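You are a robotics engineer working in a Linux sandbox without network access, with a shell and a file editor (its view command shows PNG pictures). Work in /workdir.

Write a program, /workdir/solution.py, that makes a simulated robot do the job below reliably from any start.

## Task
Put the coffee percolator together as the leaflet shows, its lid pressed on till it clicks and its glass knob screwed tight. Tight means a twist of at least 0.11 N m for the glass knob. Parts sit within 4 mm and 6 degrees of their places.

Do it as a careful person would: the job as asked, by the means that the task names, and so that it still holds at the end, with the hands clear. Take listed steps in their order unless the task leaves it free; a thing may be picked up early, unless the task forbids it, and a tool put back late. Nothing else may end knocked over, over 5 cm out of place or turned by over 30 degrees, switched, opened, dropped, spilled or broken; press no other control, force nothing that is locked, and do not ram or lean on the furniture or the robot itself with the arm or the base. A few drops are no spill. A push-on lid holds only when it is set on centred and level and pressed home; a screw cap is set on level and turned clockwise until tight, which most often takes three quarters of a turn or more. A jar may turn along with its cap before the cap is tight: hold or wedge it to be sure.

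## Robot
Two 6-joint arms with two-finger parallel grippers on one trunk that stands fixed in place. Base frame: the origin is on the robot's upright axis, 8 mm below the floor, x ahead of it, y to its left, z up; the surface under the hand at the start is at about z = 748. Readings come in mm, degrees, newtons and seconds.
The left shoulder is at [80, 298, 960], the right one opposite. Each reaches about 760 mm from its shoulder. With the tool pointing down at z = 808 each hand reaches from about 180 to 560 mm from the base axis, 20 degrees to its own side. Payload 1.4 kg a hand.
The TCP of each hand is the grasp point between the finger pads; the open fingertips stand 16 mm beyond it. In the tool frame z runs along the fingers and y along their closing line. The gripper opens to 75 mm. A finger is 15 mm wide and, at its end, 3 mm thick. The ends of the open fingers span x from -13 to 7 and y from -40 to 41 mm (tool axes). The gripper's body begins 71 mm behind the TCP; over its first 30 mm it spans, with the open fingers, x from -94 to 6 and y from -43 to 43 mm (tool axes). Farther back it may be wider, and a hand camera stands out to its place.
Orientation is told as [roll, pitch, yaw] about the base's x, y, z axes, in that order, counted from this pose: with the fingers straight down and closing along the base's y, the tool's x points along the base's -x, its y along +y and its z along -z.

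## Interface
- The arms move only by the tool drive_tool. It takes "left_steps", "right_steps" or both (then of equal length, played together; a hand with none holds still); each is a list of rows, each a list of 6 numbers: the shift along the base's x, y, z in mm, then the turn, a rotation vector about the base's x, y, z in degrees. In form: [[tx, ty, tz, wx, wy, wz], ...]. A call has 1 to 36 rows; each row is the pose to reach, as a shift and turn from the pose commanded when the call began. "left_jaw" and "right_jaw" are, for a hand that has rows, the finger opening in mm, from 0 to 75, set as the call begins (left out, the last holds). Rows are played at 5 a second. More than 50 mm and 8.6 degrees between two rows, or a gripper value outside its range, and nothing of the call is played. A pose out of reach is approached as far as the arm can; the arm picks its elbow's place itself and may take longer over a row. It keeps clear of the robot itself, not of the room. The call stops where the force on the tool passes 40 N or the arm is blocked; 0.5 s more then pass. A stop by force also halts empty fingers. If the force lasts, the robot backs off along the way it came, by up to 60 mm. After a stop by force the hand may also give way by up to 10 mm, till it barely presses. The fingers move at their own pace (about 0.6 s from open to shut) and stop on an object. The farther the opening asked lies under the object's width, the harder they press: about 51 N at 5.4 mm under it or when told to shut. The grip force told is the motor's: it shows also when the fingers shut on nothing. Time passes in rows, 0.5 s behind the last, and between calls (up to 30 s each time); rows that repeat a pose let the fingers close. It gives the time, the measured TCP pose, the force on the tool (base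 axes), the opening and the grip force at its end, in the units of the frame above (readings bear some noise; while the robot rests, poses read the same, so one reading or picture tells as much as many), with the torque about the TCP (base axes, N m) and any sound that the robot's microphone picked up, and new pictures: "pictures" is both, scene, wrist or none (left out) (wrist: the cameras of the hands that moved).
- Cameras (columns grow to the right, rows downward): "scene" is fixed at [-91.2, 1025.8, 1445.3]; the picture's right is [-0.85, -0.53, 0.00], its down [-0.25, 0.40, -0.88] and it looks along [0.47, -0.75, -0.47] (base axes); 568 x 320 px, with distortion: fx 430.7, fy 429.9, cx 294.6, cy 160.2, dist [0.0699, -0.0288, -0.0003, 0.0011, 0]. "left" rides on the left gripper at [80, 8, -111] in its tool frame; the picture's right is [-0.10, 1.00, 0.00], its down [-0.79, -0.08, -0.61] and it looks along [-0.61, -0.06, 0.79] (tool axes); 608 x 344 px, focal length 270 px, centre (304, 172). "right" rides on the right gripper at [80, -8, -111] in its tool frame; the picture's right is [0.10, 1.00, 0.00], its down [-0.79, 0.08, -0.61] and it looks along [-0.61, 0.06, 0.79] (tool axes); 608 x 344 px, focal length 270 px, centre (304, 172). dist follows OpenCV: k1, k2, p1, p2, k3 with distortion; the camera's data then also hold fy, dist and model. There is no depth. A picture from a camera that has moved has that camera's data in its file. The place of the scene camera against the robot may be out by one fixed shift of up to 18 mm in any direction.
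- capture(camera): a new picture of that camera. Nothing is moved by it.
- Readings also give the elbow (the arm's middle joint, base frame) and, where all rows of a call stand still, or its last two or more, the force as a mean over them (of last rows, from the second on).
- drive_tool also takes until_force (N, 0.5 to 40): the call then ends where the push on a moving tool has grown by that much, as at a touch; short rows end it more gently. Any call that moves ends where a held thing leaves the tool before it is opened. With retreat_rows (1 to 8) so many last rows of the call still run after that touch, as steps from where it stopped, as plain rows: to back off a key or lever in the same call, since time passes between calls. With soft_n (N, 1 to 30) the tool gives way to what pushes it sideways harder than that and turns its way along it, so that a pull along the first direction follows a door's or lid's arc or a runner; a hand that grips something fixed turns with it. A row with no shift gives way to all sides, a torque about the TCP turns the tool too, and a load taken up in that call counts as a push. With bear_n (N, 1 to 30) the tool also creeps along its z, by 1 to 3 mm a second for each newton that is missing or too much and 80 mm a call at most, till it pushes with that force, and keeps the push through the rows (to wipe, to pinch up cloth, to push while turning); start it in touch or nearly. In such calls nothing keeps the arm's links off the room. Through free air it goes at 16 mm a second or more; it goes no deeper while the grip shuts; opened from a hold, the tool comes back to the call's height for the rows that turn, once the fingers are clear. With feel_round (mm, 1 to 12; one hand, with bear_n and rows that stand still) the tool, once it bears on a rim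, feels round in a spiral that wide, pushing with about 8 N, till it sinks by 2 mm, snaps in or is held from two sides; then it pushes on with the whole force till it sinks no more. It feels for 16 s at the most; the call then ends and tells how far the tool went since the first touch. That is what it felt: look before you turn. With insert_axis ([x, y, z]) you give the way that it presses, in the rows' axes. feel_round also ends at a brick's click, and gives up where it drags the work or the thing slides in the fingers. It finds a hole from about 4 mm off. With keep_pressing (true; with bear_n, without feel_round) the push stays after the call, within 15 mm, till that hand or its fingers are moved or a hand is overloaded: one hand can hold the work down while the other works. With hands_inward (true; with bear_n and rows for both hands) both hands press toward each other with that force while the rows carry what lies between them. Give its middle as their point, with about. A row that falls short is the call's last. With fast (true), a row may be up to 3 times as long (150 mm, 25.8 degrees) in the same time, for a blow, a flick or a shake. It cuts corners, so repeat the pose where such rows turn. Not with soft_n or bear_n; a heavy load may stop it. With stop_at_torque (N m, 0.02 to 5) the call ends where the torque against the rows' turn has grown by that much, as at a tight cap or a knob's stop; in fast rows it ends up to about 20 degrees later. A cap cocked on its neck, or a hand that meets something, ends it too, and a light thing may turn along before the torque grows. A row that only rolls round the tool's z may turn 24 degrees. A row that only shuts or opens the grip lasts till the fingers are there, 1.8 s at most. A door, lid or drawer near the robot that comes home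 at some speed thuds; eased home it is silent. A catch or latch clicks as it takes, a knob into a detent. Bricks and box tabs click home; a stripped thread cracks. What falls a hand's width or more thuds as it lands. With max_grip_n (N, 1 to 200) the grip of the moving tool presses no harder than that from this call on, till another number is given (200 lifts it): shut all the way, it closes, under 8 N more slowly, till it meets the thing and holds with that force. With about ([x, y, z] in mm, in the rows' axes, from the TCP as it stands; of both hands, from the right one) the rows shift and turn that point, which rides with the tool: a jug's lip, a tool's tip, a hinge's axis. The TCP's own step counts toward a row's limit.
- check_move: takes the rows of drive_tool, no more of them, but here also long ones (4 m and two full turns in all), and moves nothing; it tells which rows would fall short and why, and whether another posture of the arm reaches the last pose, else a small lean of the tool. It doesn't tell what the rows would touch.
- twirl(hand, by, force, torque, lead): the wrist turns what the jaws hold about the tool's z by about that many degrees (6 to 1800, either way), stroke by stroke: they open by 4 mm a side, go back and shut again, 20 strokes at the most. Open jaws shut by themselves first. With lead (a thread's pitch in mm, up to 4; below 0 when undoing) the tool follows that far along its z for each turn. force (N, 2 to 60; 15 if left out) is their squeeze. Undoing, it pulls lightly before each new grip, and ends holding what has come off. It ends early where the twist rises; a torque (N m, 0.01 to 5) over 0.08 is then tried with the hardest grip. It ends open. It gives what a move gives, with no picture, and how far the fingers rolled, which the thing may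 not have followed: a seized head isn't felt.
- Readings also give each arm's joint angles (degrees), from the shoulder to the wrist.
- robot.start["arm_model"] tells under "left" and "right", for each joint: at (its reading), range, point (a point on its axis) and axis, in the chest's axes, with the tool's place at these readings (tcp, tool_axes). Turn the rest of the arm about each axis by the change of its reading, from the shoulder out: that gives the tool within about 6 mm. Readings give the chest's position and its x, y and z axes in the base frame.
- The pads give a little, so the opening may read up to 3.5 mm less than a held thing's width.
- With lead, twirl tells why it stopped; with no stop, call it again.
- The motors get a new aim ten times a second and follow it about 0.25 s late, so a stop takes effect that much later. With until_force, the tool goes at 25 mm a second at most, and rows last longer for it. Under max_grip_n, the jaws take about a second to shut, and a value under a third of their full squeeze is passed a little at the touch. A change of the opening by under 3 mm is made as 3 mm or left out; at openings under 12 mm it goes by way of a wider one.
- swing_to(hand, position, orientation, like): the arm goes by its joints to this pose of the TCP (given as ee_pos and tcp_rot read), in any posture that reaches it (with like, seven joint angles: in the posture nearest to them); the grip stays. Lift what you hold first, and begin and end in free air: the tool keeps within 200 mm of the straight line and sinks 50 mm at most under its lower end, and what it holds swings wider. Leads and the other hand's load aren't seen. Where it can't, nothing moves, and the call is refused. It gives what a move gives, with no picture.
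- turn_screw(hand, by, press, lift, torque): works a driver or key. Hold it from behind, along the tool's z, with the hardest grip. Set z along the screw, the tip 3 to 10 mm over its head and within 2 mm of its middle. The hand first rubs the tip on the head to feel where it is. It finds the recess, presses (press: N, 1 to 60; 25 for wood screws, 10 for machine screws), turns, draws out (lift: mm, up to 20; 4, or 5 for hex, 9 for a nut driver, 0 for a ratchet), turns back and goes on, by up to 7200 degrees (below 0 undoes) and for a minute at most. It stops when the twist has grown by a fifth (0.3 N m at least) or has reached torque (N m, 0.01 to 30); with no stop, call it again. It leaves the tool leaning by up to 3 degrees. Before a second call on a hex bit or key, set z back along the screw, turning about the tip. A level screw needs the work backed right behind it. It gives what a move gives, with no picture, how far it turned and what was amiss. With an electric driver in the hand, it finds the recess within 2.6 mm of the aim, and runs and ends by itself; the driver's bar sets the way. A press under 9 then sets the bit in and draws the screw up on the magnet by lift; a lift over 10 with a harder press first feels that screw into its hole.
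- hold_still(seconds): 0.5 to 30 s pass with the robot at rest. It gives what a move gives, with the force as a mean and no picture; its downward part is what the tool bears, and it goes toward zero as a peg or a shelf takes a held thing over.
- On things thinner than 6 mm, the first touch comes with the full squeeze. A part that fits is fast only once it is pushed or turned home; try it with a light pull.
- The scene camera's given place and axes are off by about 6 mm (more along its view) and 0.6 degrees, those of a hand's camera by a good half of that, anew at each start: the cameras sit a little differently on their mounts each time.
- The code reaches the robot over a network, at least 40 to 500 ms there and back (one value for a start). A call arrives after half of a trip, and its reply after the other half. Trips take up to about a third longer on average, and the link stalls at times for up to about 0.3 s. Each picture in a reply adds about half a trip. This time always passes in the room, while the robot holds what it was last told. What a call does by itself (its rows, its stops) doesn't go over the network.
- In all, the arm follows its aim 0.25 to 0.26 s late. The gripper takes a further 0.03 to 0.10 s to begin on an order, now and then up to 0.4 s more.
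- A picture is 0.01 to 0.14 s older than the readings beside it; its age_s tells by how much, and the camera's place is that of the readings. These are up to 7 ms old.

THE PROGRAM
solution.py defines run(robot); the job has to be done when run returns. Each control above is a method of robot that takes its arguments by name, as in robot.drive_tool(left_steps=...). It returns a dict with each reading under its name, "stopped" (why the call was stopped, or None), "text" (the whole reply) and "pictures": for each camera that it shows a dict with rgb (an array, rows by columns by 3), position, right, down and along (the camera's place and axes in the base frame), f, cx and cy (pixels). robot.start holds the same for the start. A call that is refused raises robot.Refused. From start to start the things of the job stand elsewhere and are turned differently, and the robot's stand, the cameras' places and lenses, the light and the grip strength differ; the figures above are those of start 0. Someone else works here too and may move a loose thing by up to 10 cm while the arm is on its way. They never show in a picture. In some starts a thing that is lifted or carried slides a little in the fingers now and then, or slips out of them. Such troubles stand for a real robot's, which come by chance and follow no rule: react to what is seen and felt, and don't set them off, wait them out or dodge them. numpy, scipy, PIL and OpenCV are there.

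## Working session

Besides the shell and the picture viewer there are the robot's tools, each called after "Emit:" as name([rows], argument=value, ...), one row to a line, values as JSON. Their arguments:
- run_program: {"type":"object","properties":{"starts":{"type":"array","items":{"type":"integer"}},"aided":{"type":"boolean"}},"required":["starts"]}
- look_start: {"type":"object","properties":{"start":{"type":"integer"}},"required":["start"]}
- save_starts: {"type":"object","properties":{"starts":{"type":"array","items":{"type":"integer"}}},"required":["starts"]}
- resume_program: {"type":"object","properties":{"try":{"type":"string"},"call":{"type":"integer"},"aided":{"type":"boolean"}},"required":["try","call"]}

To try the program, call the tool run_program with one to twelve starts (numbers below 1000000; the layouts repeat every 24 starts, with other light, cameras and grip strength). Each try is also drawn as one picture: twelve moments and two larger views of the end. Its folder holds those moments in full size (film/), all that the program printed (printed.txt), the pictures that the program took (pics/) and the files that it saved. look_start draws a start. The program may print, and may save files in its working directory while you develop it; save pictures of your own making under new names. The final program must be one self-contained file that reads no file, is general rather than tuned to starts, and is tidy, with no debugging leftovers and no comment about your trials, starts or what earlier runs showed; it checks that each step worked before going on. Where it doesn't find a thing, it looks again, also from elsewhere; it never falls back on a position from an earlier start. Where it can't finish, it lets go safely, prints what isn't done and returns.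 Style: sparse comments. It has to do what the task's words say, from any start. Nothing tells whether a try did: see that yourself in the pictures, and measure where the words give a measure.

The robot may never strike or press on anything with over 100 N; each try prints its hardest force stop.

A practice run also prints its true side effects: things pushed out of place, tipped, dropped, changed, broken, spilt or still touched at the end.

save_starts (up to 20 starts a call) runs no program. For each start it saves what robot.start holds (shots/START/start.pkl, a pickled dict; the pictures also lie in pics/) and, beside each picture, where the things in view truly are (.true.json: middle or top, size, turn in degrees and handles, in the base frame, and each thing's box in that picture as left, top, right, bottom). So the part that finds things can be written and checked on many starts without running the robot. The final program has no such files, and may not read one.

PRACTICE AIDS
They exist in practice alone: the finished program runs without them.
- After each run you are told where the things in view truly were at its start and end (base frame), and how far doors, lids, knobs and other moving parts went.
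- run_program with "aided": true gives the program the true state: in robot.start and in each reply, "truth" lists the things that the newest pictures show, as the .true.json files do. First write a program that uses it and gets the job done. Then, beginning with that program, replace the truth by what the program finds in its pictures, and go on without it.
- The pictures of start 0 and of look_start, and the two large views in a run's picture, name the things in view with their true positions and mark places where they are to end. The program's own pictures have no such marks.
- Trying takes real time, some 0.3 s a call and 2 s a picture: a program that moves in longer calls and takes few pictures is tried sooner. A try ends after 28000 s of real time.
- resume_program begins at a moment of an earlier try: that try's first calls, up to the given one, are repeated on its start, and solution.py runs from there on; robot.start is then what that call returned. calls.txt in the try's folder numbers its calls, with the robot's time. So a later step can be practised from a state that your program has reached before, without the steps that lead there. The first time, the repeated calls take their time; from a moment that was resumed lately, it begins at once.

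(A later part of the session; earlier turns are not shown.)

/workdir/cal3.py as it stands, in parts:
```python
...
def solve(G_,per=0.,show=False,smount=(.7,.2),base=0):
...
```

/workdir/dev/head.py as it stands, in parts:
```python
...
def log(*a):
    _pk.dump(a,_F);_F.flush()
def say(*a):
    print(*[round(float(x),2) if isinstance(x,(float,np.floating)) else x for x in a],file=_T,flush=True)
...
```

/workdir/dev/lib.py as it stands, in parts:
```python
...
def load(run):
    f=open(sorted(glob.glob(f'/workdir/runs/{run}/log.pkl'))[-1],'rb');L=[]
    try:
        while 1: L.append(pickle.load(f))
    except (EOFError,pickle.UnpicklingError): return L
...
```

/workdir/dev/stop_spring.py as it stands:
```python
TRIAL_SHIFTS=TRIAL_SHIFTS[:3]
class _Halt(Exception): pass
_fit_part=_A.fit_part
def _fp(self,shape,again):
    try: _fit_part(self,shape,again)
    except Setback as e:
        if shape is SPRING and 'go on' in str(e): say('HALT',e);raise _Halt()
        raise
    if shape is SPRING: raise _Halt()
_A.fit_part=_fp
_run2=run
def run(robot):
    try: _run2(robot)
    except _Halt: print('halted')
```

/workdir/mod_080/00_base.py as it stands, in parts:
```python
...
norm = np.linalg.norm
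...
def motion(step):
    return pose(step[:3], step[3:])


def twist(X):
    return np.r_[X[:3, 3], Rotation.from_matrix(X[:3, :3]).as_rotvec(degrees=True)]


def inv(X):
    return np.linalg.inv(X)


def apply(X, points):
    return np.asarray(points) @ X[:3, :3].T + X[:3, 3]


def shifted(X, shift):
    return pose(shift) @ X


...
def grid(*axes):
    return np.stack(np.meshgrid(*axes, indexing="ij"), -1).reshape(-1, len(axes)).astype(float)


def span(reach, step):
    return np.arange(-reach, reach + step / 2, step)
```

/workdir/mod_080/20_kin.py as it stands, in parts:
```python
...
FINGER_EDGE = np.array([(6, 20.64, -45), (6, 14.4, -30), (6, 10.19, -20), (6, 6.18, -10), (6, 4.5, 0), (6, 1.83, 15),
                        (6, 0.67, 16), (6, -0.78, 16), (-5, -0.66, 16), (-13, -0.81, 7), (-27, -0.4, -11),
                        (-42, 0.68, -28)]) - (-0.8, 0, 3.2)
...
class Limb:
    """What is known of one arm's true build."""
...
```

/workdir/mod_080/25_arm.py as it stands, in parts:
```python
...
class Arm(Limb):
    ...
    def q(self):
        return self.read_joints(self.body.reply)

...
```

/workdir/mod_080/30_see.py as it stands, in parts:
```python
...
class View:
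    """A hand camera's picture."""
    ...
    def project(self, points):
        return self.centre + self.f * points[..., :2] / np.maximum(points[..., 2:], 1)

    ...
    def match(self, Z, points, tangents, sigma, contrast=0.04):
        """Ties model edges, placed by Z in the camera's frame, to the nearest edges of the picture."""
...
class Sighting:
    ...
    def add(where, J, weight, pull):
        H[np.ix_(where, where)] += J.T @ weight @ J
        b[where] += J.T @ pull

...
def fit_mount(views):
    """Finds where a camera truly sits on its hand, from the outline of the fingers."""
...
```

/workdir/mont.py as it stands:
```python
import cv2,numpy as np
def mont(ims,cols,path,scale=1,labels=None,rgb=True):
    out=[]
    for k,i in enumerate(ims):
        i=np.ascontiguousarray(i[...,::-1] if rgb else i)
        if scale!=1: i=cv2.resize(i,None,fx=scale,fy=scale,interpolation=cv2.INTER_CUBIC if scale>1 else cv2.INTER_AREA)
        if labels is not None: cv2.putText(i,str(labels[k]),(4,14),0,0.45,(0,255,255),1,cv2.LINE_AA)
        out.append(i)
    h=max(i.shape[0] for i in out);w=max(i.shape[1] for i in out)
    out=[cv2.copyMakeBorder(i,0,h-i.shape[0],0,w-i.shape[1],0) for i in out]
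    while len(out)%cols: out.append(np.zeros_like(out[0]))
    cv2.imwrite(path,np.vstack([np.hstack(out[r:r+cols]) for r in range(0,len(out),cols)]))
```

```bash
cd /workdir && python3 dev/sh.py 081_start541 12-27 z; cat dev/sh.py; ls ds dev; cat dev/sp.py
```

```text
import sys,glob,cv2;sys.path.insert(0,'/workdir')
from mont import mont
d=sorted(glob.glob('/workdir/runs/'+sys.argv[1]))[-1]
ids=[]
for a in sys.argv[2].split(','):
    b=a.split('-');ids+=range(int(b[0]),int(b[-1])+1)
F=[f for i in ids for f in glob.glob(d+'/my/%03d_*'%i)]
mode=sys.argv[3] if len(sys.argv)>3 else 'c'
ims=[cv2.imread(f) for f in F];lab=[f.split('/')[-1][:-4] for f in F]
if mode=='f': mont(ims,2,'/workdir/pics/m.png',.5,lab,False)
elif mode=='z': mont([i[208:,348:868] for i in ims],min(3,len(ims)),'/workdir/pics/m.png',1,lab,False)
else: mont([i[168:,348:868] for i in ims],min(5,len(ims)),'/workdir/pics/m.png',.6,lab,False)
dev:
a.py
b.py
bias.py
cock.py
detect_test.py
drop.py
e0.py
e1.py
e2.py
e3.py
e4.py
e5.py
e6.py
e7.py
e8.py
ed.py
errfit.py
errfit2.py
errfit3.py
fd.py
fine.py
fk.py
fp.py
fv.py
head.py
helix.py
inner.py
jq.py
knobstat.py
lag.py
lay.py
layouts.py
lib.py
mkds.py
mkds2.py
old_job.txt
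picks.py
plan_draw.py
plan_test.py
pm.py
r15.py
raw.py
reach.py
res.py
ringonly.py
seatstat.py
sh.py
sim.py
sp.py
spring.py
springset.py
stop.py
stop_spring.py
strip.py
t1.py
taps.py
truecam.py
unused.py
variants.py
x6.py
zm.py
zz.py

ds:
held_001.pkl
held_002.pkl
held_003.pkl
held_004.pkl
held_005.pkl
held_006.pkl
held_007.pkl
held_008.pkl
held_009.pkl
held_010.pkl
held_011.pkl
held_012.pkl
held_013.pkl
held_014.pkl
held_015.pkl
held_016.pkl
held_017.pkl
held_018.pkl
held_019.pkl
held_020.pkl
held_021.pkl
held_022.pkl
held_023.pkl
held_024.pkl
held_025.pkl
held_026.pkl
held_027.pkl
held_028.pkl
held_029.pkl
held_030.pkl
held_031.pkl
held_032.pkl
held_033.pkl
held_034.pkl
held_035.pkl
held_036.pkl
held_037.pkl
held_038.pkl
held_039.pkl
held_040.pkl
held_041.pkl
held_042.pkl
held_043.pkl
held_044.pkl
held_045.pkl
held_046.pkl
held_047.pkl
held_048.pkl
held_049.pkl
held_050.pkl
held_051.pkl
held_052.pkl
held_053.pkl
held_054.pkl
held_055.pkl
held_056.pkl
held_057.pkl
held_058.pkl
held_059.pkl
held_060.pkl
held_061.pkl
held_062.pkl
held_063.pkl
held_064.pkl
held_065.pkl
held_066.pkl
held_067.pkl
held_068.pkl
held_069.pkl
held_070.pkl
held_071.pkl
held_072.pkl
held_073.pkl
held_074.pkl
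held_075.pkl
held_076.pkl
held_077.pkl
held_078.pkl
held_079.pkl
held_080.pkl
held_081.pkl
held_082.pkl
held_083.pkl
held_084.pkl
held_085.pkl
held_086.pkl
held_087.pkl
held_088.pkl
held_089.pkl
held_090.pkl
held_091.pkl
held_092.pkl
held_093.pkl
held_094.pkl
held_095.pkl
held_096.pkl
held_097.pkl
held_098.pkl
held_099.pkl
held_100.pkl
held_101.pkl
held_102.pkl
held_103.pkl
held_104.pkl
held_105.pkl
held_106.pkl
held_107.pkl
held_108.pkl
held_109.pkl
held_110.pkl
held_111.pkl
held_112.pkl
held_113.pkl
held_114.pkl
held_115.pkl
held_116.pkl
held_117.pkl
held_118.pkl
held_119.pkl
held_120.pkl
held_121.pkl
held_122.pkl
held_123.pkl
held_124.pkl
held_125.pkl
held_126.pkl
held_127.pkl
held_128.pkl
held_129.pkl
held_130.pkl
held_131.pkl
held_132.pkl
held_133.pkl
held_134.pkl
pick_001.pkl
pick_002.pkl
pick_003.pkl
pick_004.pkl
pick_005.pkl
pick_006.pkl
pick_007.pkl
pick_008.pkl
pick_009.pkl
pick_010.pkl
pick_011.pkl
pick_012.pkl
pick_013.pkl
pick_014.pkl
pick_015.pkl
pick_016.pkl
pick_017.pkl
pick_018.pkl
pick_019.pkl
pick_020.pkl
pick_021.pkl
pick_022.pkl
pick_023.pkl
pick_024.pkl
pick_025.pkl
pick_026.pkl
pick_027.pkl
pick_028.pkl
pick_029.pkl
pick_030.pkl
pick_031.pkl
pick_032.pkl
pick_033.pkl
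pick_034.pkl
pick_035.pkl
pick_036.pkl
pick_037.pkl
pick_038.pkl
pick_039.pkl
pick_040.pkl
pick_041.pkl
pick_042.pkl
pick_043.pkl
pick_044.pkl
pick_045.pkl
pick_046.pkl
pick_047.pkl
pick_048.pkl
pick_049.pkl
pick_050.pkl
pick_051.pkl
pick_052.pkl
pick_053.pkl
pick_054.pkl
pick_055.pkl
pick_056.pkl
pick_057.pkl
pick_058.pkl
pick_059.pkl
pick_060.pkl
pick_061.pkl
pick_062.pkl
pick_063.pkl
pick_064.pkl
pick_065.pkl
pick_066.pkl
pick_067.pkl
pick_068.pkl
pick_069.pkl
pick_070.pkl
pick_071.pkl
pick_072.pkl
pick_073.pkl
pick_074.pkl
pick_075.pkl
pick_076.pkl
pick_077.pkl
pick_078.pkl
pick_079.pkl
pick_080.pkl
pick_081.pkl
pick_082.pkl
pick_083.pkl
pick_084.pkl
pick_085.pkl
pick_086.pkl
pick_087.pkl
pick_088.pkl
pick_089.pkl
pick_090.pkl
pick_091.pkl
pick_092.pkl
pick_093.pkl
pick_094.pkl
pick_095.pkl
pick_096.pkl
pick_097.pkl
pick_098.pkl
pick_099.pkl
pick_100.pkl
pick_101.pkl
pick_102.pkl
pick_103.pkl
pick_104.pkl
pick_105.pkl
pick_106.pkl
pick_107.pkl
pick_108.pkl
pick_109.pkl
pick_110.pkl
pick_111.pkl
pick_112.pkl
pick_113.pkl
pick_114.pkl
pick_115.pkl
pick_116.pkl
pick_117.pkl
pick_118.pkl
pick_119.pkl
pick_120.pkl
pick_121.pkl
pick_122.pkl
pick_123.pkl
pick_124.pkl
pick_125.pkl
pick_126.pkl
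pick_127.pkl
pick_128.pkl
pick_129.pkl
pick_130.pkl
pick_131.pkl
pick_132.pkl
pick_133.pkl
pick_134.pkl
pick_135.pkl
pick_136.pkl
pick_137.pkl
pick_138.pkl
pick_139.pkl
pick_140.pkl
pick_141.pkl
pick_142.pkl
pick_143.pkl
pick_144.pkl
pick_145.pkl
pick_146.pkl
pick_147.pkl
pick_148.pkl
pick_149.pkl
pick_150.pkl
pick_151.pkl
seq_035_start16.pkl
seq_035_start20.pkl
seq_035_start22.pkl
seq_035_start3.pkl
seq_035_start4.pkl
seq_035_start59.pkl
seq_035_start61.pkl
seq_035_start69.pkl
seq_038_start10.pkl
seq_038_start11.pkl
seq_038_start12.pkl
seq_038_start14.pkl
seq_038_start3.pkl
seq_038_start69.pkl
seq_039_start4.pkl
seq_040_start12.pkl
seq_040_start17.pkl
seq_040_start18.pkl
seq_040_start19.pkl
seq_040_start23.pkl
seq_040_start59.pkl
seq_040_start6.pkl
seq_040_start7.pkl
seq_046_start241.pkl
seq_046_start243.pkl
seq_046_start249.pkl
seq_046_start253.pkl
seq_046_start254.pkl
seq_046_start255.pkl
seq_046_start260.pkl
seq_046_start261.pkl
seq_046_start417.pkl
seq_049_start249.pkl
seq_049_start276.pkl
seq_049_start277.pkl
seq_049_start278.pkl
seq_049_start279.pkl
seq_049_start280.pkl
seq_049_start281.pkl
seq_049_start282.pkl
seq_049_start283.pkl
seq_049_start284.pkl
seq_049_start285.pkl
seq_049_start286.pkl
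from dev.lib import *
def mk(l,first):
    A=[Limb(h,first[h]) for h in('left','right')]
    for a,s in zip(A,l[3]): a.errors,a.mount,a.table_tint=s
    k=l[1]=='right';v=View(l[2],A[k],A[1-k]);v.table=l[4];v.reply=l[2];v.clock=l[2]['clock']
    v.T={NAMES[t['name']]:t for t in l[2].get('truth') or [] if t['name'] in NAMES};return v
def crop(v,c,r=30,k=4,im=None):
    u=v.pixels(np.array(c));im=v.rgb if im is None else im
    return cv2.resize(cv2.getRectSubPix(im,(2*r,2*r),tuple(map(float,u.round()))),None,fx=k,fy=k,interpolation=cv2.INTER_CUBIC)[::-1,::-1].copy()
def ds(kind):
    for f in sorted(glob.glob(f'/workdir/ds/{kind}_*.pkl')): yield pickle.load(open(f,'rb'))
def seqs(pat='*'):
    import dev.lib as DL
    for f in sorted(glob.glob(f'/workdir/ds/seq_{pat}.pkl')):
        run,call,R=pickle.load(open(f,'rb'))
        body=Body(FakeRobot(R))
        class U(pickle.Unpickler):
            def persistent_load(s,k): return body if k=='BODY' else getattr(DL,{'_A':'Assembler'}.get(k,k))
        yield run,U(open(f'/workdir/runs/{run}/ck_{call}.pkl','rb')).load(),R
```

View /workdir/pics/m.png

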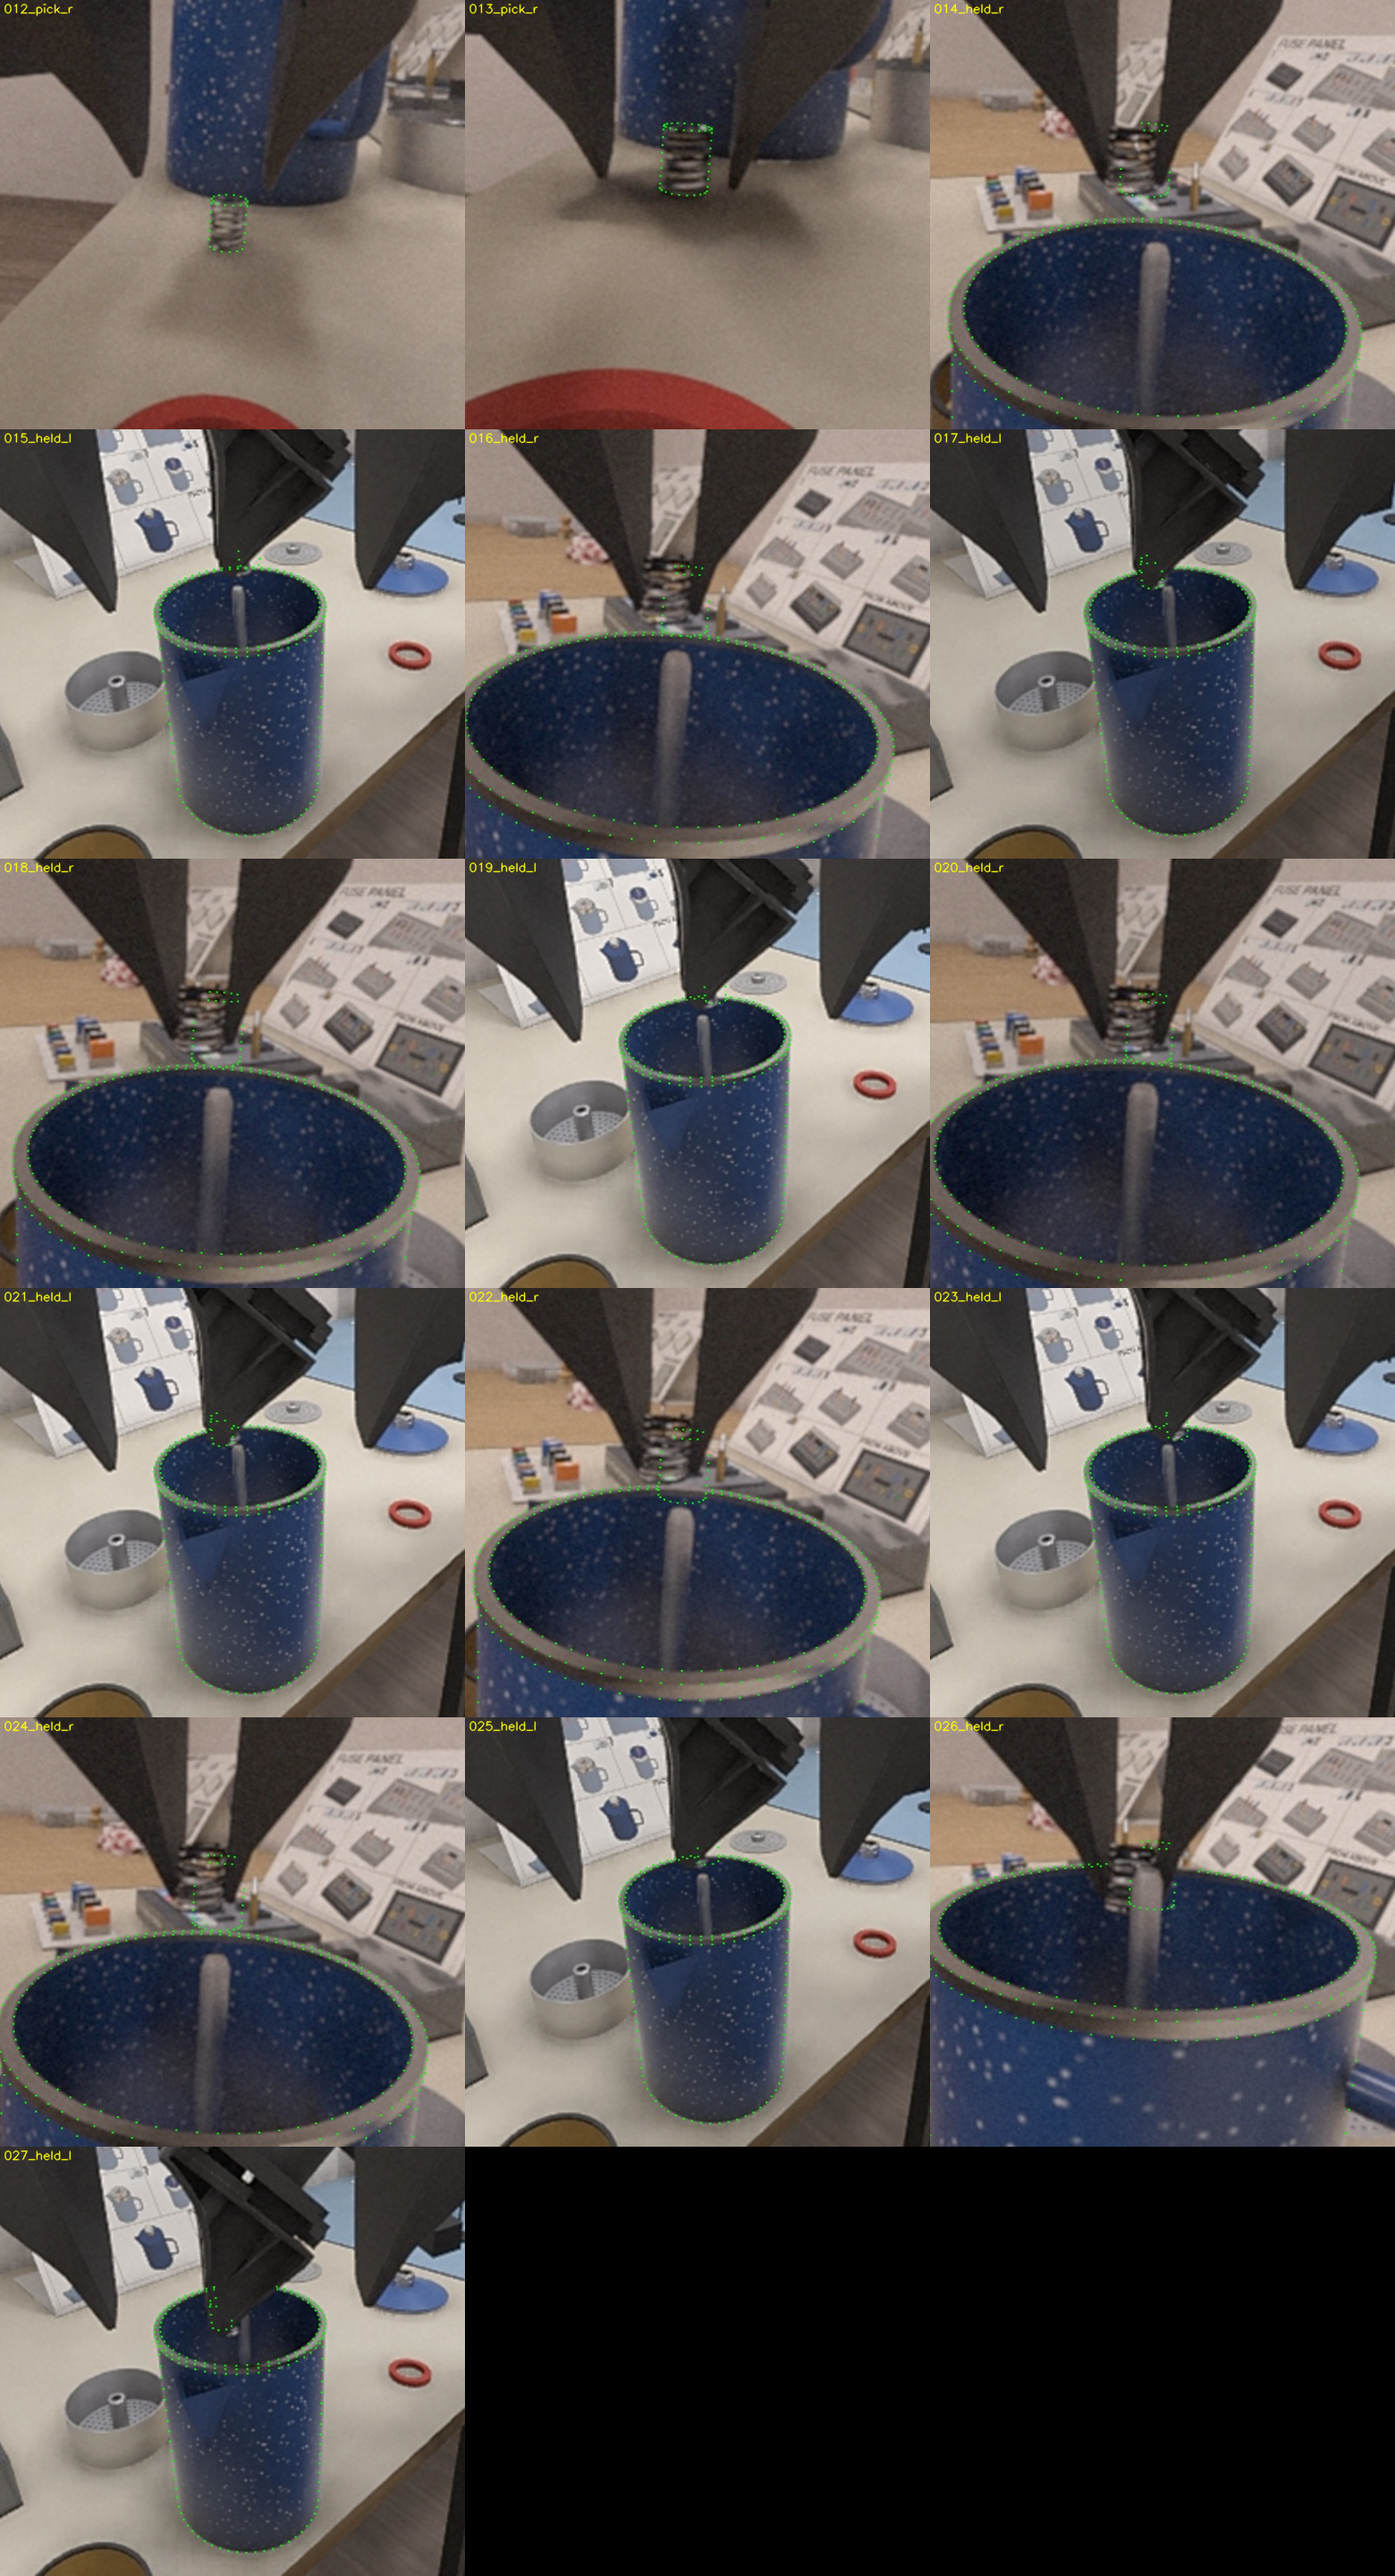

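```bash
cd /workdir; cat > dev/mt.py <<'E'
from dev.lib import *
def fingers(v,mount,col=(0,255,0),im=None):
    im=(255*(v.rgb/255)**.6).astype('u1').copy() if im is None else im
    for flip in ((1,1,1),(1,-1,1)):
        uv=v.project(apply(inv(mount),(FINGER_EDGE+(0,v.opening/2,0))*flip))
        cv2.polylines(im,[np.round(uv*16).astype('i4')],False,col,1,cv2.LINE_AA,4)
    return im
def survey_views(run):
    L=[]
    f=open(f'/workdir/runs/{run}/log.pkl','rb')
    try:
        while len(L)<12:
            l=pickle.load(f)
            if l[0]=='view': L.append(l)
    except EOFError: return {}
    if L[0][2]['clock']>20: return {}
    out={}
    first_={h:[l for l in L if l[1]==h][0][2] for h in('left','right')}
    A=[Limb(h,first_[h]) for h in('left','right')]
    for k,h in enumerate(('left','right')): out[h]=[View(l[2],A[k],A[1-k]) for l in L if l[1]==h]
    return out
if __name__=='__main__':
    V=survey_views(sys.argv[1])[sys.argv[2]];a=V[0].arm
    fit_mount(V);print(twist(a.mount@inv(a.told_mount)),a.mount[:3,3],a.told_mount[:3,3],[v.opening for v in V])
    mont([fingers(v,a.mount,im=fingers(v,a.told_mount,(255,0,0)))[::-1,::-1][:260,154:454] for v in V],3,'/workdir/pics/m.png',1.4)
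E
python3 -m dev.mt 081_start541 right; cat mont.py
```

```text
[-1.41 -3.36 11.55  0.34  0.14 -0.2 ] [ 78.2  -10.16 -98.66] [  79.9    -7.17 -109.98] [75.0, 0.0, 0.0, 0.0, 0.0, 40.0]
import cv2,numpy as np
def mont(ims,cols,path,scale=1,labels=None,rgb=True):
    out=[]
    for k,i in enumerate(ims):
        i=np.ascontiguousarray(i[...,::-1] if rgb else i)
        if scale!=1: i=cv2.resize(i,None,fx=scale,fy=scale,interpolation=cv2.INTER_CUBIC if scale>1 else cv2.INTER_AREA)
        if labels is not None: cv2.putText(i,str(labels[k]),(4,14),0,0.45,(0,255,255),1,cv2.LINE_AA)
        out.append(i)
    h=max(i.shape[0] for i in out);w=max(i.shape[1] for i in out)
    out=[cv2.copyMakeBorder(i,0,h-i.shape[0],0,w-i.shape[1],0) for i in out]
    while len(out)%cols: out.append(np.zeros_like(out[0]))
    cv2.imwrite(path,np.vstack([np.hstack(out[r:r+cols]) for r in range(0,len(out),cols)]))
```

View /workdir/pics/m.png

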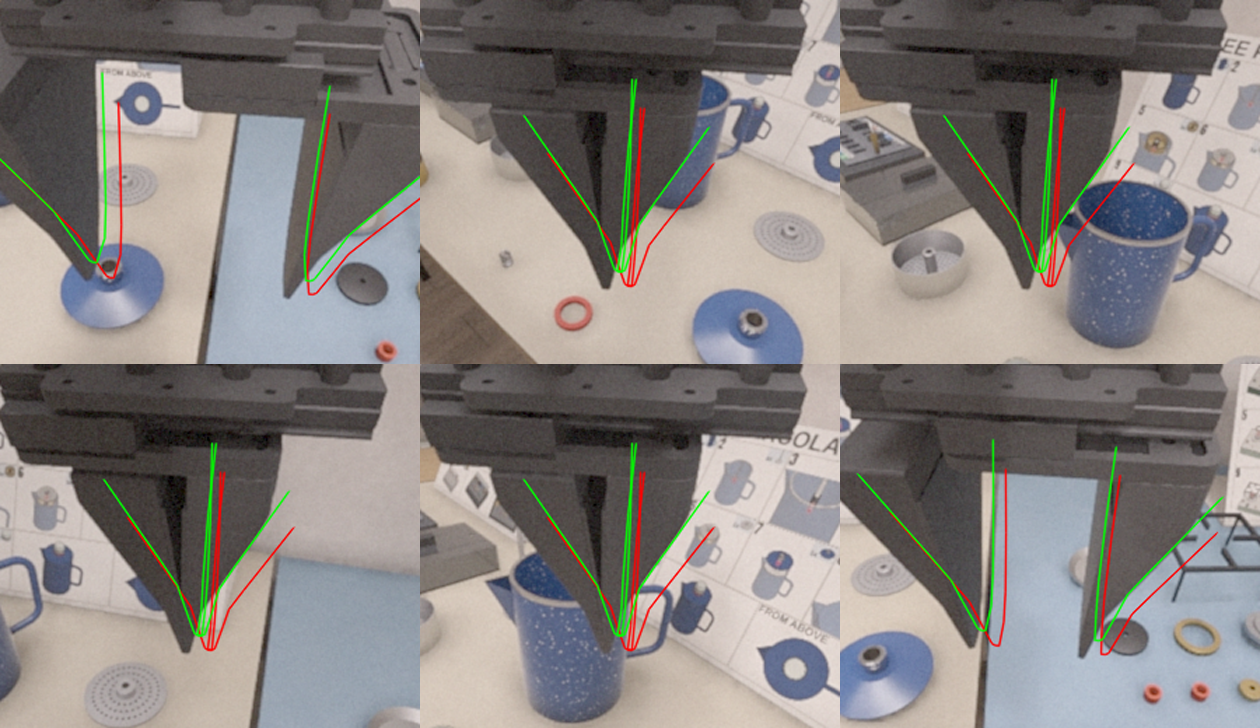

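```bash
cd /workdir && python3 - <<'E'
from dev.ed import sub
sub('30','''    given = inv(arm.mount)
    Z = given
''','''    given, fits = inv(arm.mount), []
''')
sub('30','''    for sigma in (10, 8, 6, 4, 3, 2, 2, 1.5, 1, 1, 0.8):
        found = [view.match(Z, (points + (0, view.opening / 2, 0)) * flip, tangents * flip, sigma, 0.2)
                 for view in views for flip in ((1, 1, 1), (1, -1, 1))]
        pull = sum(s.b for s in found) + weight @ twist(inv(Z) @ given)
        Z = Z @ motion(np.linalg.solve(sum(s.H for s in found) + weight, pull))
    arm.mount = inv(Z)
''','''    for offset in grid(span(12, 6), span(9, 9), [0]):
        Z = shifted(given, offset)
        for sigma in (10, 8, 6, 4, 3, 2, 2, 1.5, 1, 1, 0.8):
            found = [view.match(Z, (points + (0, view.opening / 2, 0)) * flip, tangents * flip, sigma, 0.2)
                     for view in views for flip in ((1, 1, 1), (1, -1, 1))]
            pull = sum(s.b for s in found) + weight @ twist(inv(Z) @ given)
            Z = Z @ motion(np.linalg.solve(sum(s.H for s in found) + weight, pull))
        fits.append((np.mean([s.quality for s in found]), Z))
    say('mount', np.array([f[0] for f in fits]), (inv(max(fits, key=first)[1]) - arm.mount)[:3, 3]); log('mount', fits)  # DEV
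    arm.mount = inv(max(fits, key=first)[1])
''')
E
cat > dev/mt2.py <<'E'
from dev.mt import *
import dev.lib as DL
F=[]
DL.log=lambda *a:F.append(a[1])
DL.say=lambda *a:None
seen=set();rows=[]
for f in sorted(glob.glob('/workdir/runs/0[3-9]*/log.pkl'))[::-1]:
    run=f.split('/')[-2];s=run.split('start')[1]
    if s in seen: continue
    try: VV=survey_views(run)
    except Exception as e: continue
    if VV: seen.add(s)
    for h,V in VV.items():
        if [round(v.opening/5) for v in V]!=[15,0,0,0,0,8]: continue
        a=V[0].arm;t=time.time();fit_mount(V);t=time.time()-t;fits=F[-1];q=np.array([x[0] for x in fits])
        d=(a.mount-a.told_mount)[:3,3];old=(inv(fits[7][1])-a.mount)[:3,3]
        good=[norm((inv(x[1])-a.mount)[:3,3])<1 for x in fits]
        rows.append((*d,q.max(),sum(good),max([0,*q[~np.array(good)]])))
        if norm(old)>.5 or q.max()<.55: print(run,h,d,'old off',old,'q %.2f old %.2f'%(q.max(),q[7]),sum(good),'%.1fs'%t)
R=np.array(rows);print(len(R),R.mean(0),R.std(0),R.min(0),R.max(0))
E
timeout 550 python3 -m dev.mt2
```

```text
081_start546 left [1.   5.24 2.2 ] old off [ 0.01 -0.    0.  ] q 0.39 old 0.39 6 1.4s
081_start546 right [-3.33  3.69 -2.21] old off [0.   0.   0.01] q 0.45 old 0.45 6 1.4s
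081_start541 left [0.81 2.93 1.94] old off [ 0.01 -0.01  0.02] q 0.44 old 0.44 6 1.4s
081_start541 right [-1.59 -8.09 -1.37] old off [-0.11  5.1  12.69] q 0.41 old 0.13 6 1.4s
067_start534 left [ 0.26 -0.93  1.1 ] old off [ 0.  0. -0.] q 0.55 old 0.54 7 1.4s
067_start534 right [-4.01 -0.78  1.25] old off [ 0.   -0.01 -0.01] q 0.39 old 0.39 6 1.4s
067_start528 left [-1.12  0.84  3.46] old off [-0.01  0.    0.02] q 0.37 old 0.37 7 1.4s
067_start528 right [-3.53 -0.61  5.18] old off [-0.   -0.   -0.01] q 0.50 old 0.50 7 1.4s
064_start1125 left [ 1.56 -0.65 -0.13] old off [0. 0. 0.] q 0.54 old 0.54 6 1.4s
064_start1125 right [-0.29 -1.97  1.49] old off [ 0.   -0.    0.01] q 0.41 old 0.41 7 1.4s
064_start1102 left [0.19 4.21 0.95] old off [ 0.01 -0.01  0.01] q 0.44 old 0.43 6 1.4s
064_start1059 left [ 1.34 -1.07 -0.94] old off [ 0.  0. -0.] q 0.52 old 0.52 7 1.4s
064_start1059 right [ 2.86 -5.16 -2.23] old off [0.01 0.01 0.  ] q 0.41 old 0.41 6 1.4s
064_start1010 left [0.46 2.96 5.3 ] old off [-0.  0. -0.] q 0.51 old 0.51 4 1.4s
064_start1010 right [-1.85  4.54 -0.42] old off [0. 0. 0.] q 0.43 old 0.43 6 1.4s
063_start515 left [1.04 4.18 1.72] old off [-0.01 -0.01 -0.  ] q 0.40 old 0.40 6 1.4s
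063_start515 right [-3.2  -0.87  0.74] old off [ 0. -0.  0.] q 0.54 old 0.54 7 1.4s
063_start506 left [ 1.14  4.87 -0.04] old off [0. 0. 0.] q 0.51 old 0.51 6 1.4s
063_start506 right [ 1.11 -3.24 -2.6 ] old off [ 0.  0. -0.] q 0.50 old 0.50 6 1.5s
063_start1085 left [ 1.96 -0.17 -3.5 ] old off [0. 0. 0.] q 0.53 old 0.53 7 1.4s
063_start1085 right [-1.94 -1.26  3.54] old off [-0.    0.01  0.01] q 0.35 old 0.34 7 1.4s
063_start1042 left [ 2.11  0.42 -1.22] old off [ 0.02  0.02 -0.01] q 0.36 old 0.36 5 1.4s
063_start1042 right [-0.44 -0.97 -0.87] old off [ 0.   -0.02  0.  ] q 0.50 old 0.50 7 1.4s
063_start1037 left [-6.5   0.93  7.74] old off [-0.    0.01 -0.01] q 0.43 old 0.42 6 1.5s
063_start1037 right [-7.06 -1.23 -2.39] old off [0.01 0.01 0.01] q 0.51 old 0.51 5 1.5s
054_start503 right [-1.18  2.67  0.05] old off [0.   0.01 0.  ] q 0.46 old 0.46 7 1.4s
054_start306 left [ 2.75  1.57 -5.32] old off [0. 0. 0.] q 0.52 old 0.52 6 1.4s
054_start306 right [-0.99 -1.26  1.01] old off [0. 0. 0.] q 0.54 old 0.54 7 1.4s
054_start304 left [-2.78  5.    2.33] old off [0.01 0.   0.01] q 0.46 old 0.46 5 1.4s
054_start302 left [ 1.06 -0.24  2.18] old off [-0. -0. -0.] q 0.54 old 0.54 6 1.5s
054_start302 right [ 0.86 -3.87 -0.02] old off [-0.  0.  0.] q 0.47 old 0.47 7 1.5s
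054_start301 left [-1.31  1.68  3.67] old off [-0. -0.  0.] q 0.40 old 0.40 7 1.4s
054_start301 right [ 3.3  -5.94 -8.42] old off [0.   0.01 0.01] q 0.41 old 0.40 5 1.4s
054_start300 left [1.58 0.6  1.33] old off [ 0. -0. -0.] q 0.43 old 0.43 6 1.4s
054_start300 right [-1.12  0.83  4.18] old off [-0.01 -0.    0.  ] q 0.53 old 0.53 5 1.5s
053_start6 left [ 0.09  2.37 -0.92] old off [-0.  0.  0.] q 0.50 old 0.50 6 1.5s
053_start6 right [-2.12 -3.6   1.33] old off [-0.01  0.02 -0.01] q 0.39 old 0.39 7 1.5s
053_start2 left [ 4.68 -0.28 -5.04] old off [0. 0. 0.] q 0.50 old 0.50 6 1.4s
053_start2 right [ 2.77 -1.09 -4.81] old off [-0.01  0.01  0.  ] q 0.47 old 0.47 6 1.4s
053_start14 left [-0.24 -1.27  2.17] old off [ 0.    0.01 -0.02] q 0.46 old 0.46 7 1.5s
053_start14 right [-3.34  1.25  3.6 ] old off [ 0.   -0.    0.01] q 0.51 old 0.51 7 1.5s
053_start13 left [-3.55 -3.32  2.3 ] old off [0. 0. 0.] q 0.51 old 0.51 6 1.5s
053_start13 right [-2.27  0.75  2.03] old off [ 0.01 -0.01  0.  ] q 0.54 old 0.54 7 1.5s
050_start299 left [-2.95  2.27  6.03] old off [-0.  0. -0.] q 0.45 old 0.45 6 1.5s
050_start299 right [ 4.82 -0.94 -0.05] old off [-0.   -0.01  0.01] q 0.50 old 0.50 7 1.5s
050_start296 left [-0.6   2.45  3.46] old off [0. 0. 0.] q 0.39 old 0.39 6 1.5s
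050_start296 right [-3.06  2.64  0.15] old off [0. 0. 0.] q 0.54 old 0.54 6 1.4s
050_start295 left [3.29 5.24 2.79] old off [-0.01  0.01 -0.  ] q 0.47 old 0.47 4 1.5s
050_start295 right [-0.08 -2.33 -3.89] old off [0.   0.01 0.01] q 0.46 old 0.46 7 1.4s
050_start294 right [-6.91 -0.23  9.13] old off [0. 0. 0.] q 0.47 old 0.47 6 1.5s
050_start293 right [-4.16  1.1   1.38] old off [-0.01 -0.    0.01] q 0.53 old 0.53 7 1.5s
050_start292 left [-5.56  0.41  5.24] old off [-0.02 -0.18  0.07] q 0.47 old 0.47 7 1.5s
050_start292 right [-3.53 -0.45  1.69] old off [0.   0.01 0.  ] q 0.39 old 0.38 6 1.5s
050_start291 left [2.74 2.47 0.9 ] old off [ 0.    0.   -0.01] q 0.39 old 0.39 4 1.5s
050_start291 right [-1.24 -1.51  4.47] old off [-0.  0.  0.] q 0.46 old 0.46 6 1.5s
050_start290 left [-3.3   1.05  4.3 ] old off [ 0.01  0.01 -0.  ] q 0.39 old 0.39 6 1.4s
050_start289 left [-2.28 -0.42  2.34] old off [0. 0. 0.] q 0.42 old 0.42 5 1.4s
050_start289 right [ 1.01  2.14 -3.98] old off [ 0.    0.01 -0.01] q 0.46 old 0.46 7 1.4s
050_start288 left [-2.59 -0.43  2.83] old off [0. 0. 0.] q 0.38 old 0.38 7 1.4s
050_start288 right [ 3.37  0.12 -8.03] old off [ 0. -0.  0.] q 0.55 old 0.55 6 1.4s
050_start287 left [ 5.83  3.12 -7.24] old off [0.01 0.   0.  ] q 0.46 old 0.46 5 1.4s
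050_start287 right [1.98 1.13 0.33] old off [ 0.  0. -0.] q 0.49 old 0.49 7 1.4s
050_start284 left [-1.96  0.02  4.16] old off [ 0.    0.01 -0.  ] q 0.47 old 0.47 5 1.4s
050_start284 right [ 0.65 -2.5  -2.68] old off [-0.  0. -0.] q 0.51 old 0.51 7 1.4s
049_start286 left [-0.46  1.4   2.72] old off [-0.01 -0.   -0.01] q 0.45 old 0.45 7 1.5s
049_start286 right [-3.74 -1.09  4.85] old off [0.01 0.   0.  ] q 0.46 old 0.46 7 1.5s
049_start285 left [-3.24  1.5   1.75] old off [-0.01  0.   -0.  ] q 0.45 old 0.45 7 1.5s
049_start283 left [-2.06 -2.13  0.93] old off [-0.   -0.01  0.  ] q 0.53 old 0.53 6 1.6s
049_start283 right [-4.85 -2.67  4.34] old off [0. 0. 0.] q 0.50 old 0.50 6 1.6s
049_start282 left [-2.96 -0.92  1.88] old off [0. 0. 0.] q 0.43 old 0.43 7 1.5s
049_start282 right [-2.64 -0.23  0.38] old off [0. 0. 0.] q 0.41 old 0.41 7 1.5s
049_start281 left [ 0.55 -0.93  2.26] old off [0. 0. 0.] q 0.48 old 0.48 6 1.5s
049_start281 right [ 0.64 -0.56 -2.35] old off [ 0.  0. -0.] q 0.47 old 0.46 6 1.6s
049_start280 left [-2.11 -2.18  7.57] old off [ 0. -0. -0.] q 0.43 old 0.43 7 1.6s
049_start280 right [ 4.09  0.26 -3.03] old off [ 0.   -0.01  0.  ] q 0.52 old 0.52 6 1.6s
049_start279 left [-4.03  1.34  4.29] old off [-0.    0.   -0.01] q 0.39 old 0.39 7 1.6s
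049_start279 right [-7.17  0.5   2.02] old off [ 0.01 -0.   -0.  ] q 0.48 old 0.48 7 1.5s
049_start278 left [0.61 2.3  3.62] old off [0. 0. 0.] q 0.39 old 0.39 5 1.5s
049_start278 right [-0.54  1.26 -2.26] old off [0. 0. 0.] q 0.48 old 0.48 7 1.6s
049_start277 left [-3.08  2.71 -1.53] old off [0. 0. 0.] q 0.46 old 0.46 6 1.7s
049_start277 right [-3.48 -2.44  0.24] old off [0.02 0.   0.01] q 0.40 old 0.40 6 1.6s
049_start276 right [ 0.36 -0.22 -4.09] old off [ 0.03 -0.15 -0.03] q 0.52 old 0.51 7 1.6s
049_start249 left [ 3.16  4.87 -2.19] old off [-0.01  0.   -0.01] q 0.49 old 0.49 7 1.7s
049_start249 right [-0.56  1.67  0.12] old off [0. 0. 0.] q 0.44 old 0.44 7 1.6s
048_start8 right [ 5.82 -1.2  -5.  ] old off [ 0.  0. -0.] q 0.52 old 0.51 6 1.6s
048_start7 left [-3.55  2.38 -0.21] old off [ 0. -0. -0.] q 0.43 old 0.43 6 1.5s
048_start7 right [-4.42 -0.08  3.81] old off [0. 0. 0.] q 0.50 old 0.50 7 1.5s
048_start5 left [-6.32  2.41  3.2 ] old off [-0.  0. -0.] q 0.46 old 0.46 6 1.5s
048_start5 right [-0.71 -3.    2.89] old off [-0.01  0.01  0.01] q 0.45 old 0.45 7 1.5s
048_start11 right [-3.74  1.92  1.9 ] old off [ 0.   -0.    0.01] q 0.46 old 0.46 7 1.5s
048_start10 left [-6.16  0.09  2.03] old off [ 0.    0.   -0.01] q 0.47 old 0.47 7 1.5s
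048_start10 right [-4.09 -1.27  3.69] old off [ 0. -0.  0.] q 0.51 old 0.51 7 1.6s
048_start1 right [-1.36  1.3  -0.58] old off [-0.    0.   -0.01] q 0.51 old 0.51 7 1.5s
048_start0 left [-1.41  1.99 -0.75] old off [ 0.02 -0.02  0.02] q 0.39 old 0.39 7 1.5s
048_start0 right [-5.    1.75  1.84] old off [-0.01 -0.   -0.  ] q 0.51 old 0.51 7 1.5s
047_start241 left [-2.46  2.24  3.74] old off [ 0.  0. -0.] q 0.53 old 0.53 7 1.5s
047_start241 right [ 0.84 -2.25 -0.91] old off [ 0. -0.  0.] q 0.47 old 0.47 7 1.5s
047_start23 right [-1.98 -0.62  1.3 ] old off [0. 0. 0.] q 0.51 old 0.51 6 1.5s
047_start17 left [ 0.46 -3.56 -0.97] old off [0.   0.01 0.  ] q 0.52 old 0.52 7 1.5s
047_start12 left [-1.53  4.28 -7.5 ] old off [ 0. -0. -0.] q 0.44 old 0.44 5 1.6s
047_start12 right [ 1.74  0.   -2.6 ] old off [-0.01  0.   -0.  ] q 0.53 old 0.53 5 1.5s
046_start417 left [-4.33 -0.81  7.97] old off [ 0.01  0.01 -0.01] q 0.41 old 0.41 7 1.4s
046_start417 right [-0.32 -0.3  -5.02] old off [ 0.01  0.01 -0.  ] q 0.32 old 0.32 7 1.5s
046_start261 left [-0.23  2.98 -2.26] old off [0. 0. 0.] q 0.43 old 0.43 6 1.4s
046_start261 right [ 1.56 -2.68 -3.01] old off [0. 0. 0.] q 0.50 old 0.50 6 1.4s
046_start260 left [-6.09 -1.86  4.62] old off [0. 0. 0.] q 0.49 old 0.49 6 1.5s
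046_start260 right [-4.04  3.97  6.89] old off [-0.  0. -0.] q 0.53 old 0.53 6 1.6s
046_start255 left [-1.98  3.68  4.84] old off [-0. -0. -0.] q 0.40 old 0.40 5 1.6s
046_start255 right [ 2.75 -1.52 -3.76] old off [0. 0. 0.] q 0.48 old 0.48 7 1.6s
046_start254 left [-0.98  4.07  2.19] old off [-0.01  0.01 -0.  ] q 0.43 old 0.43 6 1.6s
046_start254 right [ 1.21 -1.65  2.24] old off [-0.01  0.   -0.01] q 0.48 old 0.47 6 1.6s
046_start253 left [-0.04 -1.18  2.85] old off [ 0.01 -0.01  0.  ] q 0.42 old 0.42 6 1.5s
046_start253 right [-3.23  0.33  0.86] old off [0. 0. 0.] q 0.50 old 0.49 8 1.5s
046_start243 left [-1.49  0.41  0.65] old off [-0.01  0.01 -0.02] q 0.44 old 0.44 6 1.5s
046_start243 right [-4.18  1.49  5.17] old off [0. 0. 0.] q 0.54 old 0.54 7 1.4s
040_start59 left [ 2.77  2.23 -2.66] old off [-0.    0.01  0.  ] q 0.49 old 0.49 5 1.4s
040_start59 right [2.69 2.5  0.47] old off [0.   0.   0.01] q 0.54 old 0.54 6 1.4s
040_start19 left [ 1.64  1.9  -1.29] old off [ 0.01 -0.01  0.  ] q 0.41 old 0.41 7 1.5s
040_start18 left [-6.35  3.41  4.27] old off [0. 0. 0.] q 0.43 old 0.43 5 1.5s
038_start69 left [-2.72  2.65  2.24] old off [0. 0. 0.] q 0.40 old 0.40 7 1.5s
038_start69 right [-7.94 -2.12  6.09] old off [ 0.02 -0.    0.  ] q 0.43 old 0.43 6 1.5s
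038_start4 left [0.76 2.3  5.42] old off [0. 0. 0.] q 0.47 old 0.47 5 1.5s
038_start3 left [-5.57  0.74  4.76] old off [-0.01  0.   -0.  ] q 0.45 old 0.45 7 1.4s
038_start3 right [ 2.86 -0.28  2.49] old off [-0.01 -0.01 -0.01] q 0.51 old 0.50 6 1.4s
035_start61 left [3.92 3.5  0.39] old off [ 0.   -0.   -0.01] q 0.49 old 0.49 4 1.4s
035_start61 right [-2.1   1.6  -2.83] old off [0. 0. 0.] q 0.43 old 0.43 8 1.4s
035_start20 left [ 2.57 -2.67 -1.07] old off [0.   0.   0.01] q 0.54 old 0.54 6 1.4s
035_start20 right [-2.2   1.61  3.29] old off [ 0.  0. -0.] q 0.55 old 0.55 7 1.4s
035_start16 left [ 1.01  1.62 -2.15] old off [0. 0. 0.] q 0.50 old 0.50 6 1.5s
035_start16 right [-0.55 -2.71  1.79] old off [-0.   -0.    0.01] q 0.48 old 0.48 6 1.5s
031_start64 left [ 2.33 -4.26  4.4 ] old off [-0.01  0.    0.  ] q 0.48 old 0.48 7 1.5s
031_start64 right [-0.2   2.78  1.58] old off [-0.    0.01 -0.  ] q 0.44 old 0.44 7 1.5s
150 [-0.93  0.37  0.8   0.48  6.31  0.19] [2.85 2.37 3.33 0.06 0.78 0.06] [-7.94 -8.09 -8.42  0.32  4.    0.1 ] [5.83 5.24 9.13 0.64 8.   0.45]
```

```bash
cd /workdir; grep -n -v "drive_tool$\|capture$" runs/080_start547/calls.txt | head -20; ls runs/080_start547/pics | grep png | sort -n | tail -90 | tr '\n' ' '
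```

```text
1:1 0.8 s swing_to
3:3 3.8 s swing_to
390:390 619.8 s swing_to
394:394 626.8 s swing_to
330_right.png 331_left.png 338_right.png 339_left.png 342_right.png 346_right.png 350_right.png 351_left.png 358_right.png 359_left.png 369_right.png 370_left.png 382_right.png 383_left.png 386_right.png 390_right.png 392_right.png 396_right.png 397_left.png 402_right.png 403_left.png 406_right.png 407_left.png 410_right.png 411_left.png 417_right.png 418_left.png 421_right.png 427_right.png 429_right.png 440_left.png 442_left.png 444_left.png 446_left.png 448_left.png 450_left.png 452_right.png 455_right.png 457_right.png 459_right.png 461_right.png 463_right.png 468_right.png 469_left.png 473_left.png 475_left.png 477_left.png 479_left.png 481_left.png 483_left.png 485_right.png 488_right.png 490_right.png 492_right.png 494_right.png 496_right.png 501_right.png 502_left.png 504_left.png 509_left.png 513_left.png 516_left.png 518_left.png 520_left.png 522_left.png 524_left.png 526_right.png 528_right.png 530_right.png 532_right.png 534_right.png 536_right.png 541_right.png 542_left.png 546_left.png 548_left.png 550_left.png 552_left.png 554_left.png 556_left.png 558_right.png 560_right.png 562_right.png 564_right.png 567_right.png 569_right.png 573_right.png 574_left.png 577_left.png 580_left.png 
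```

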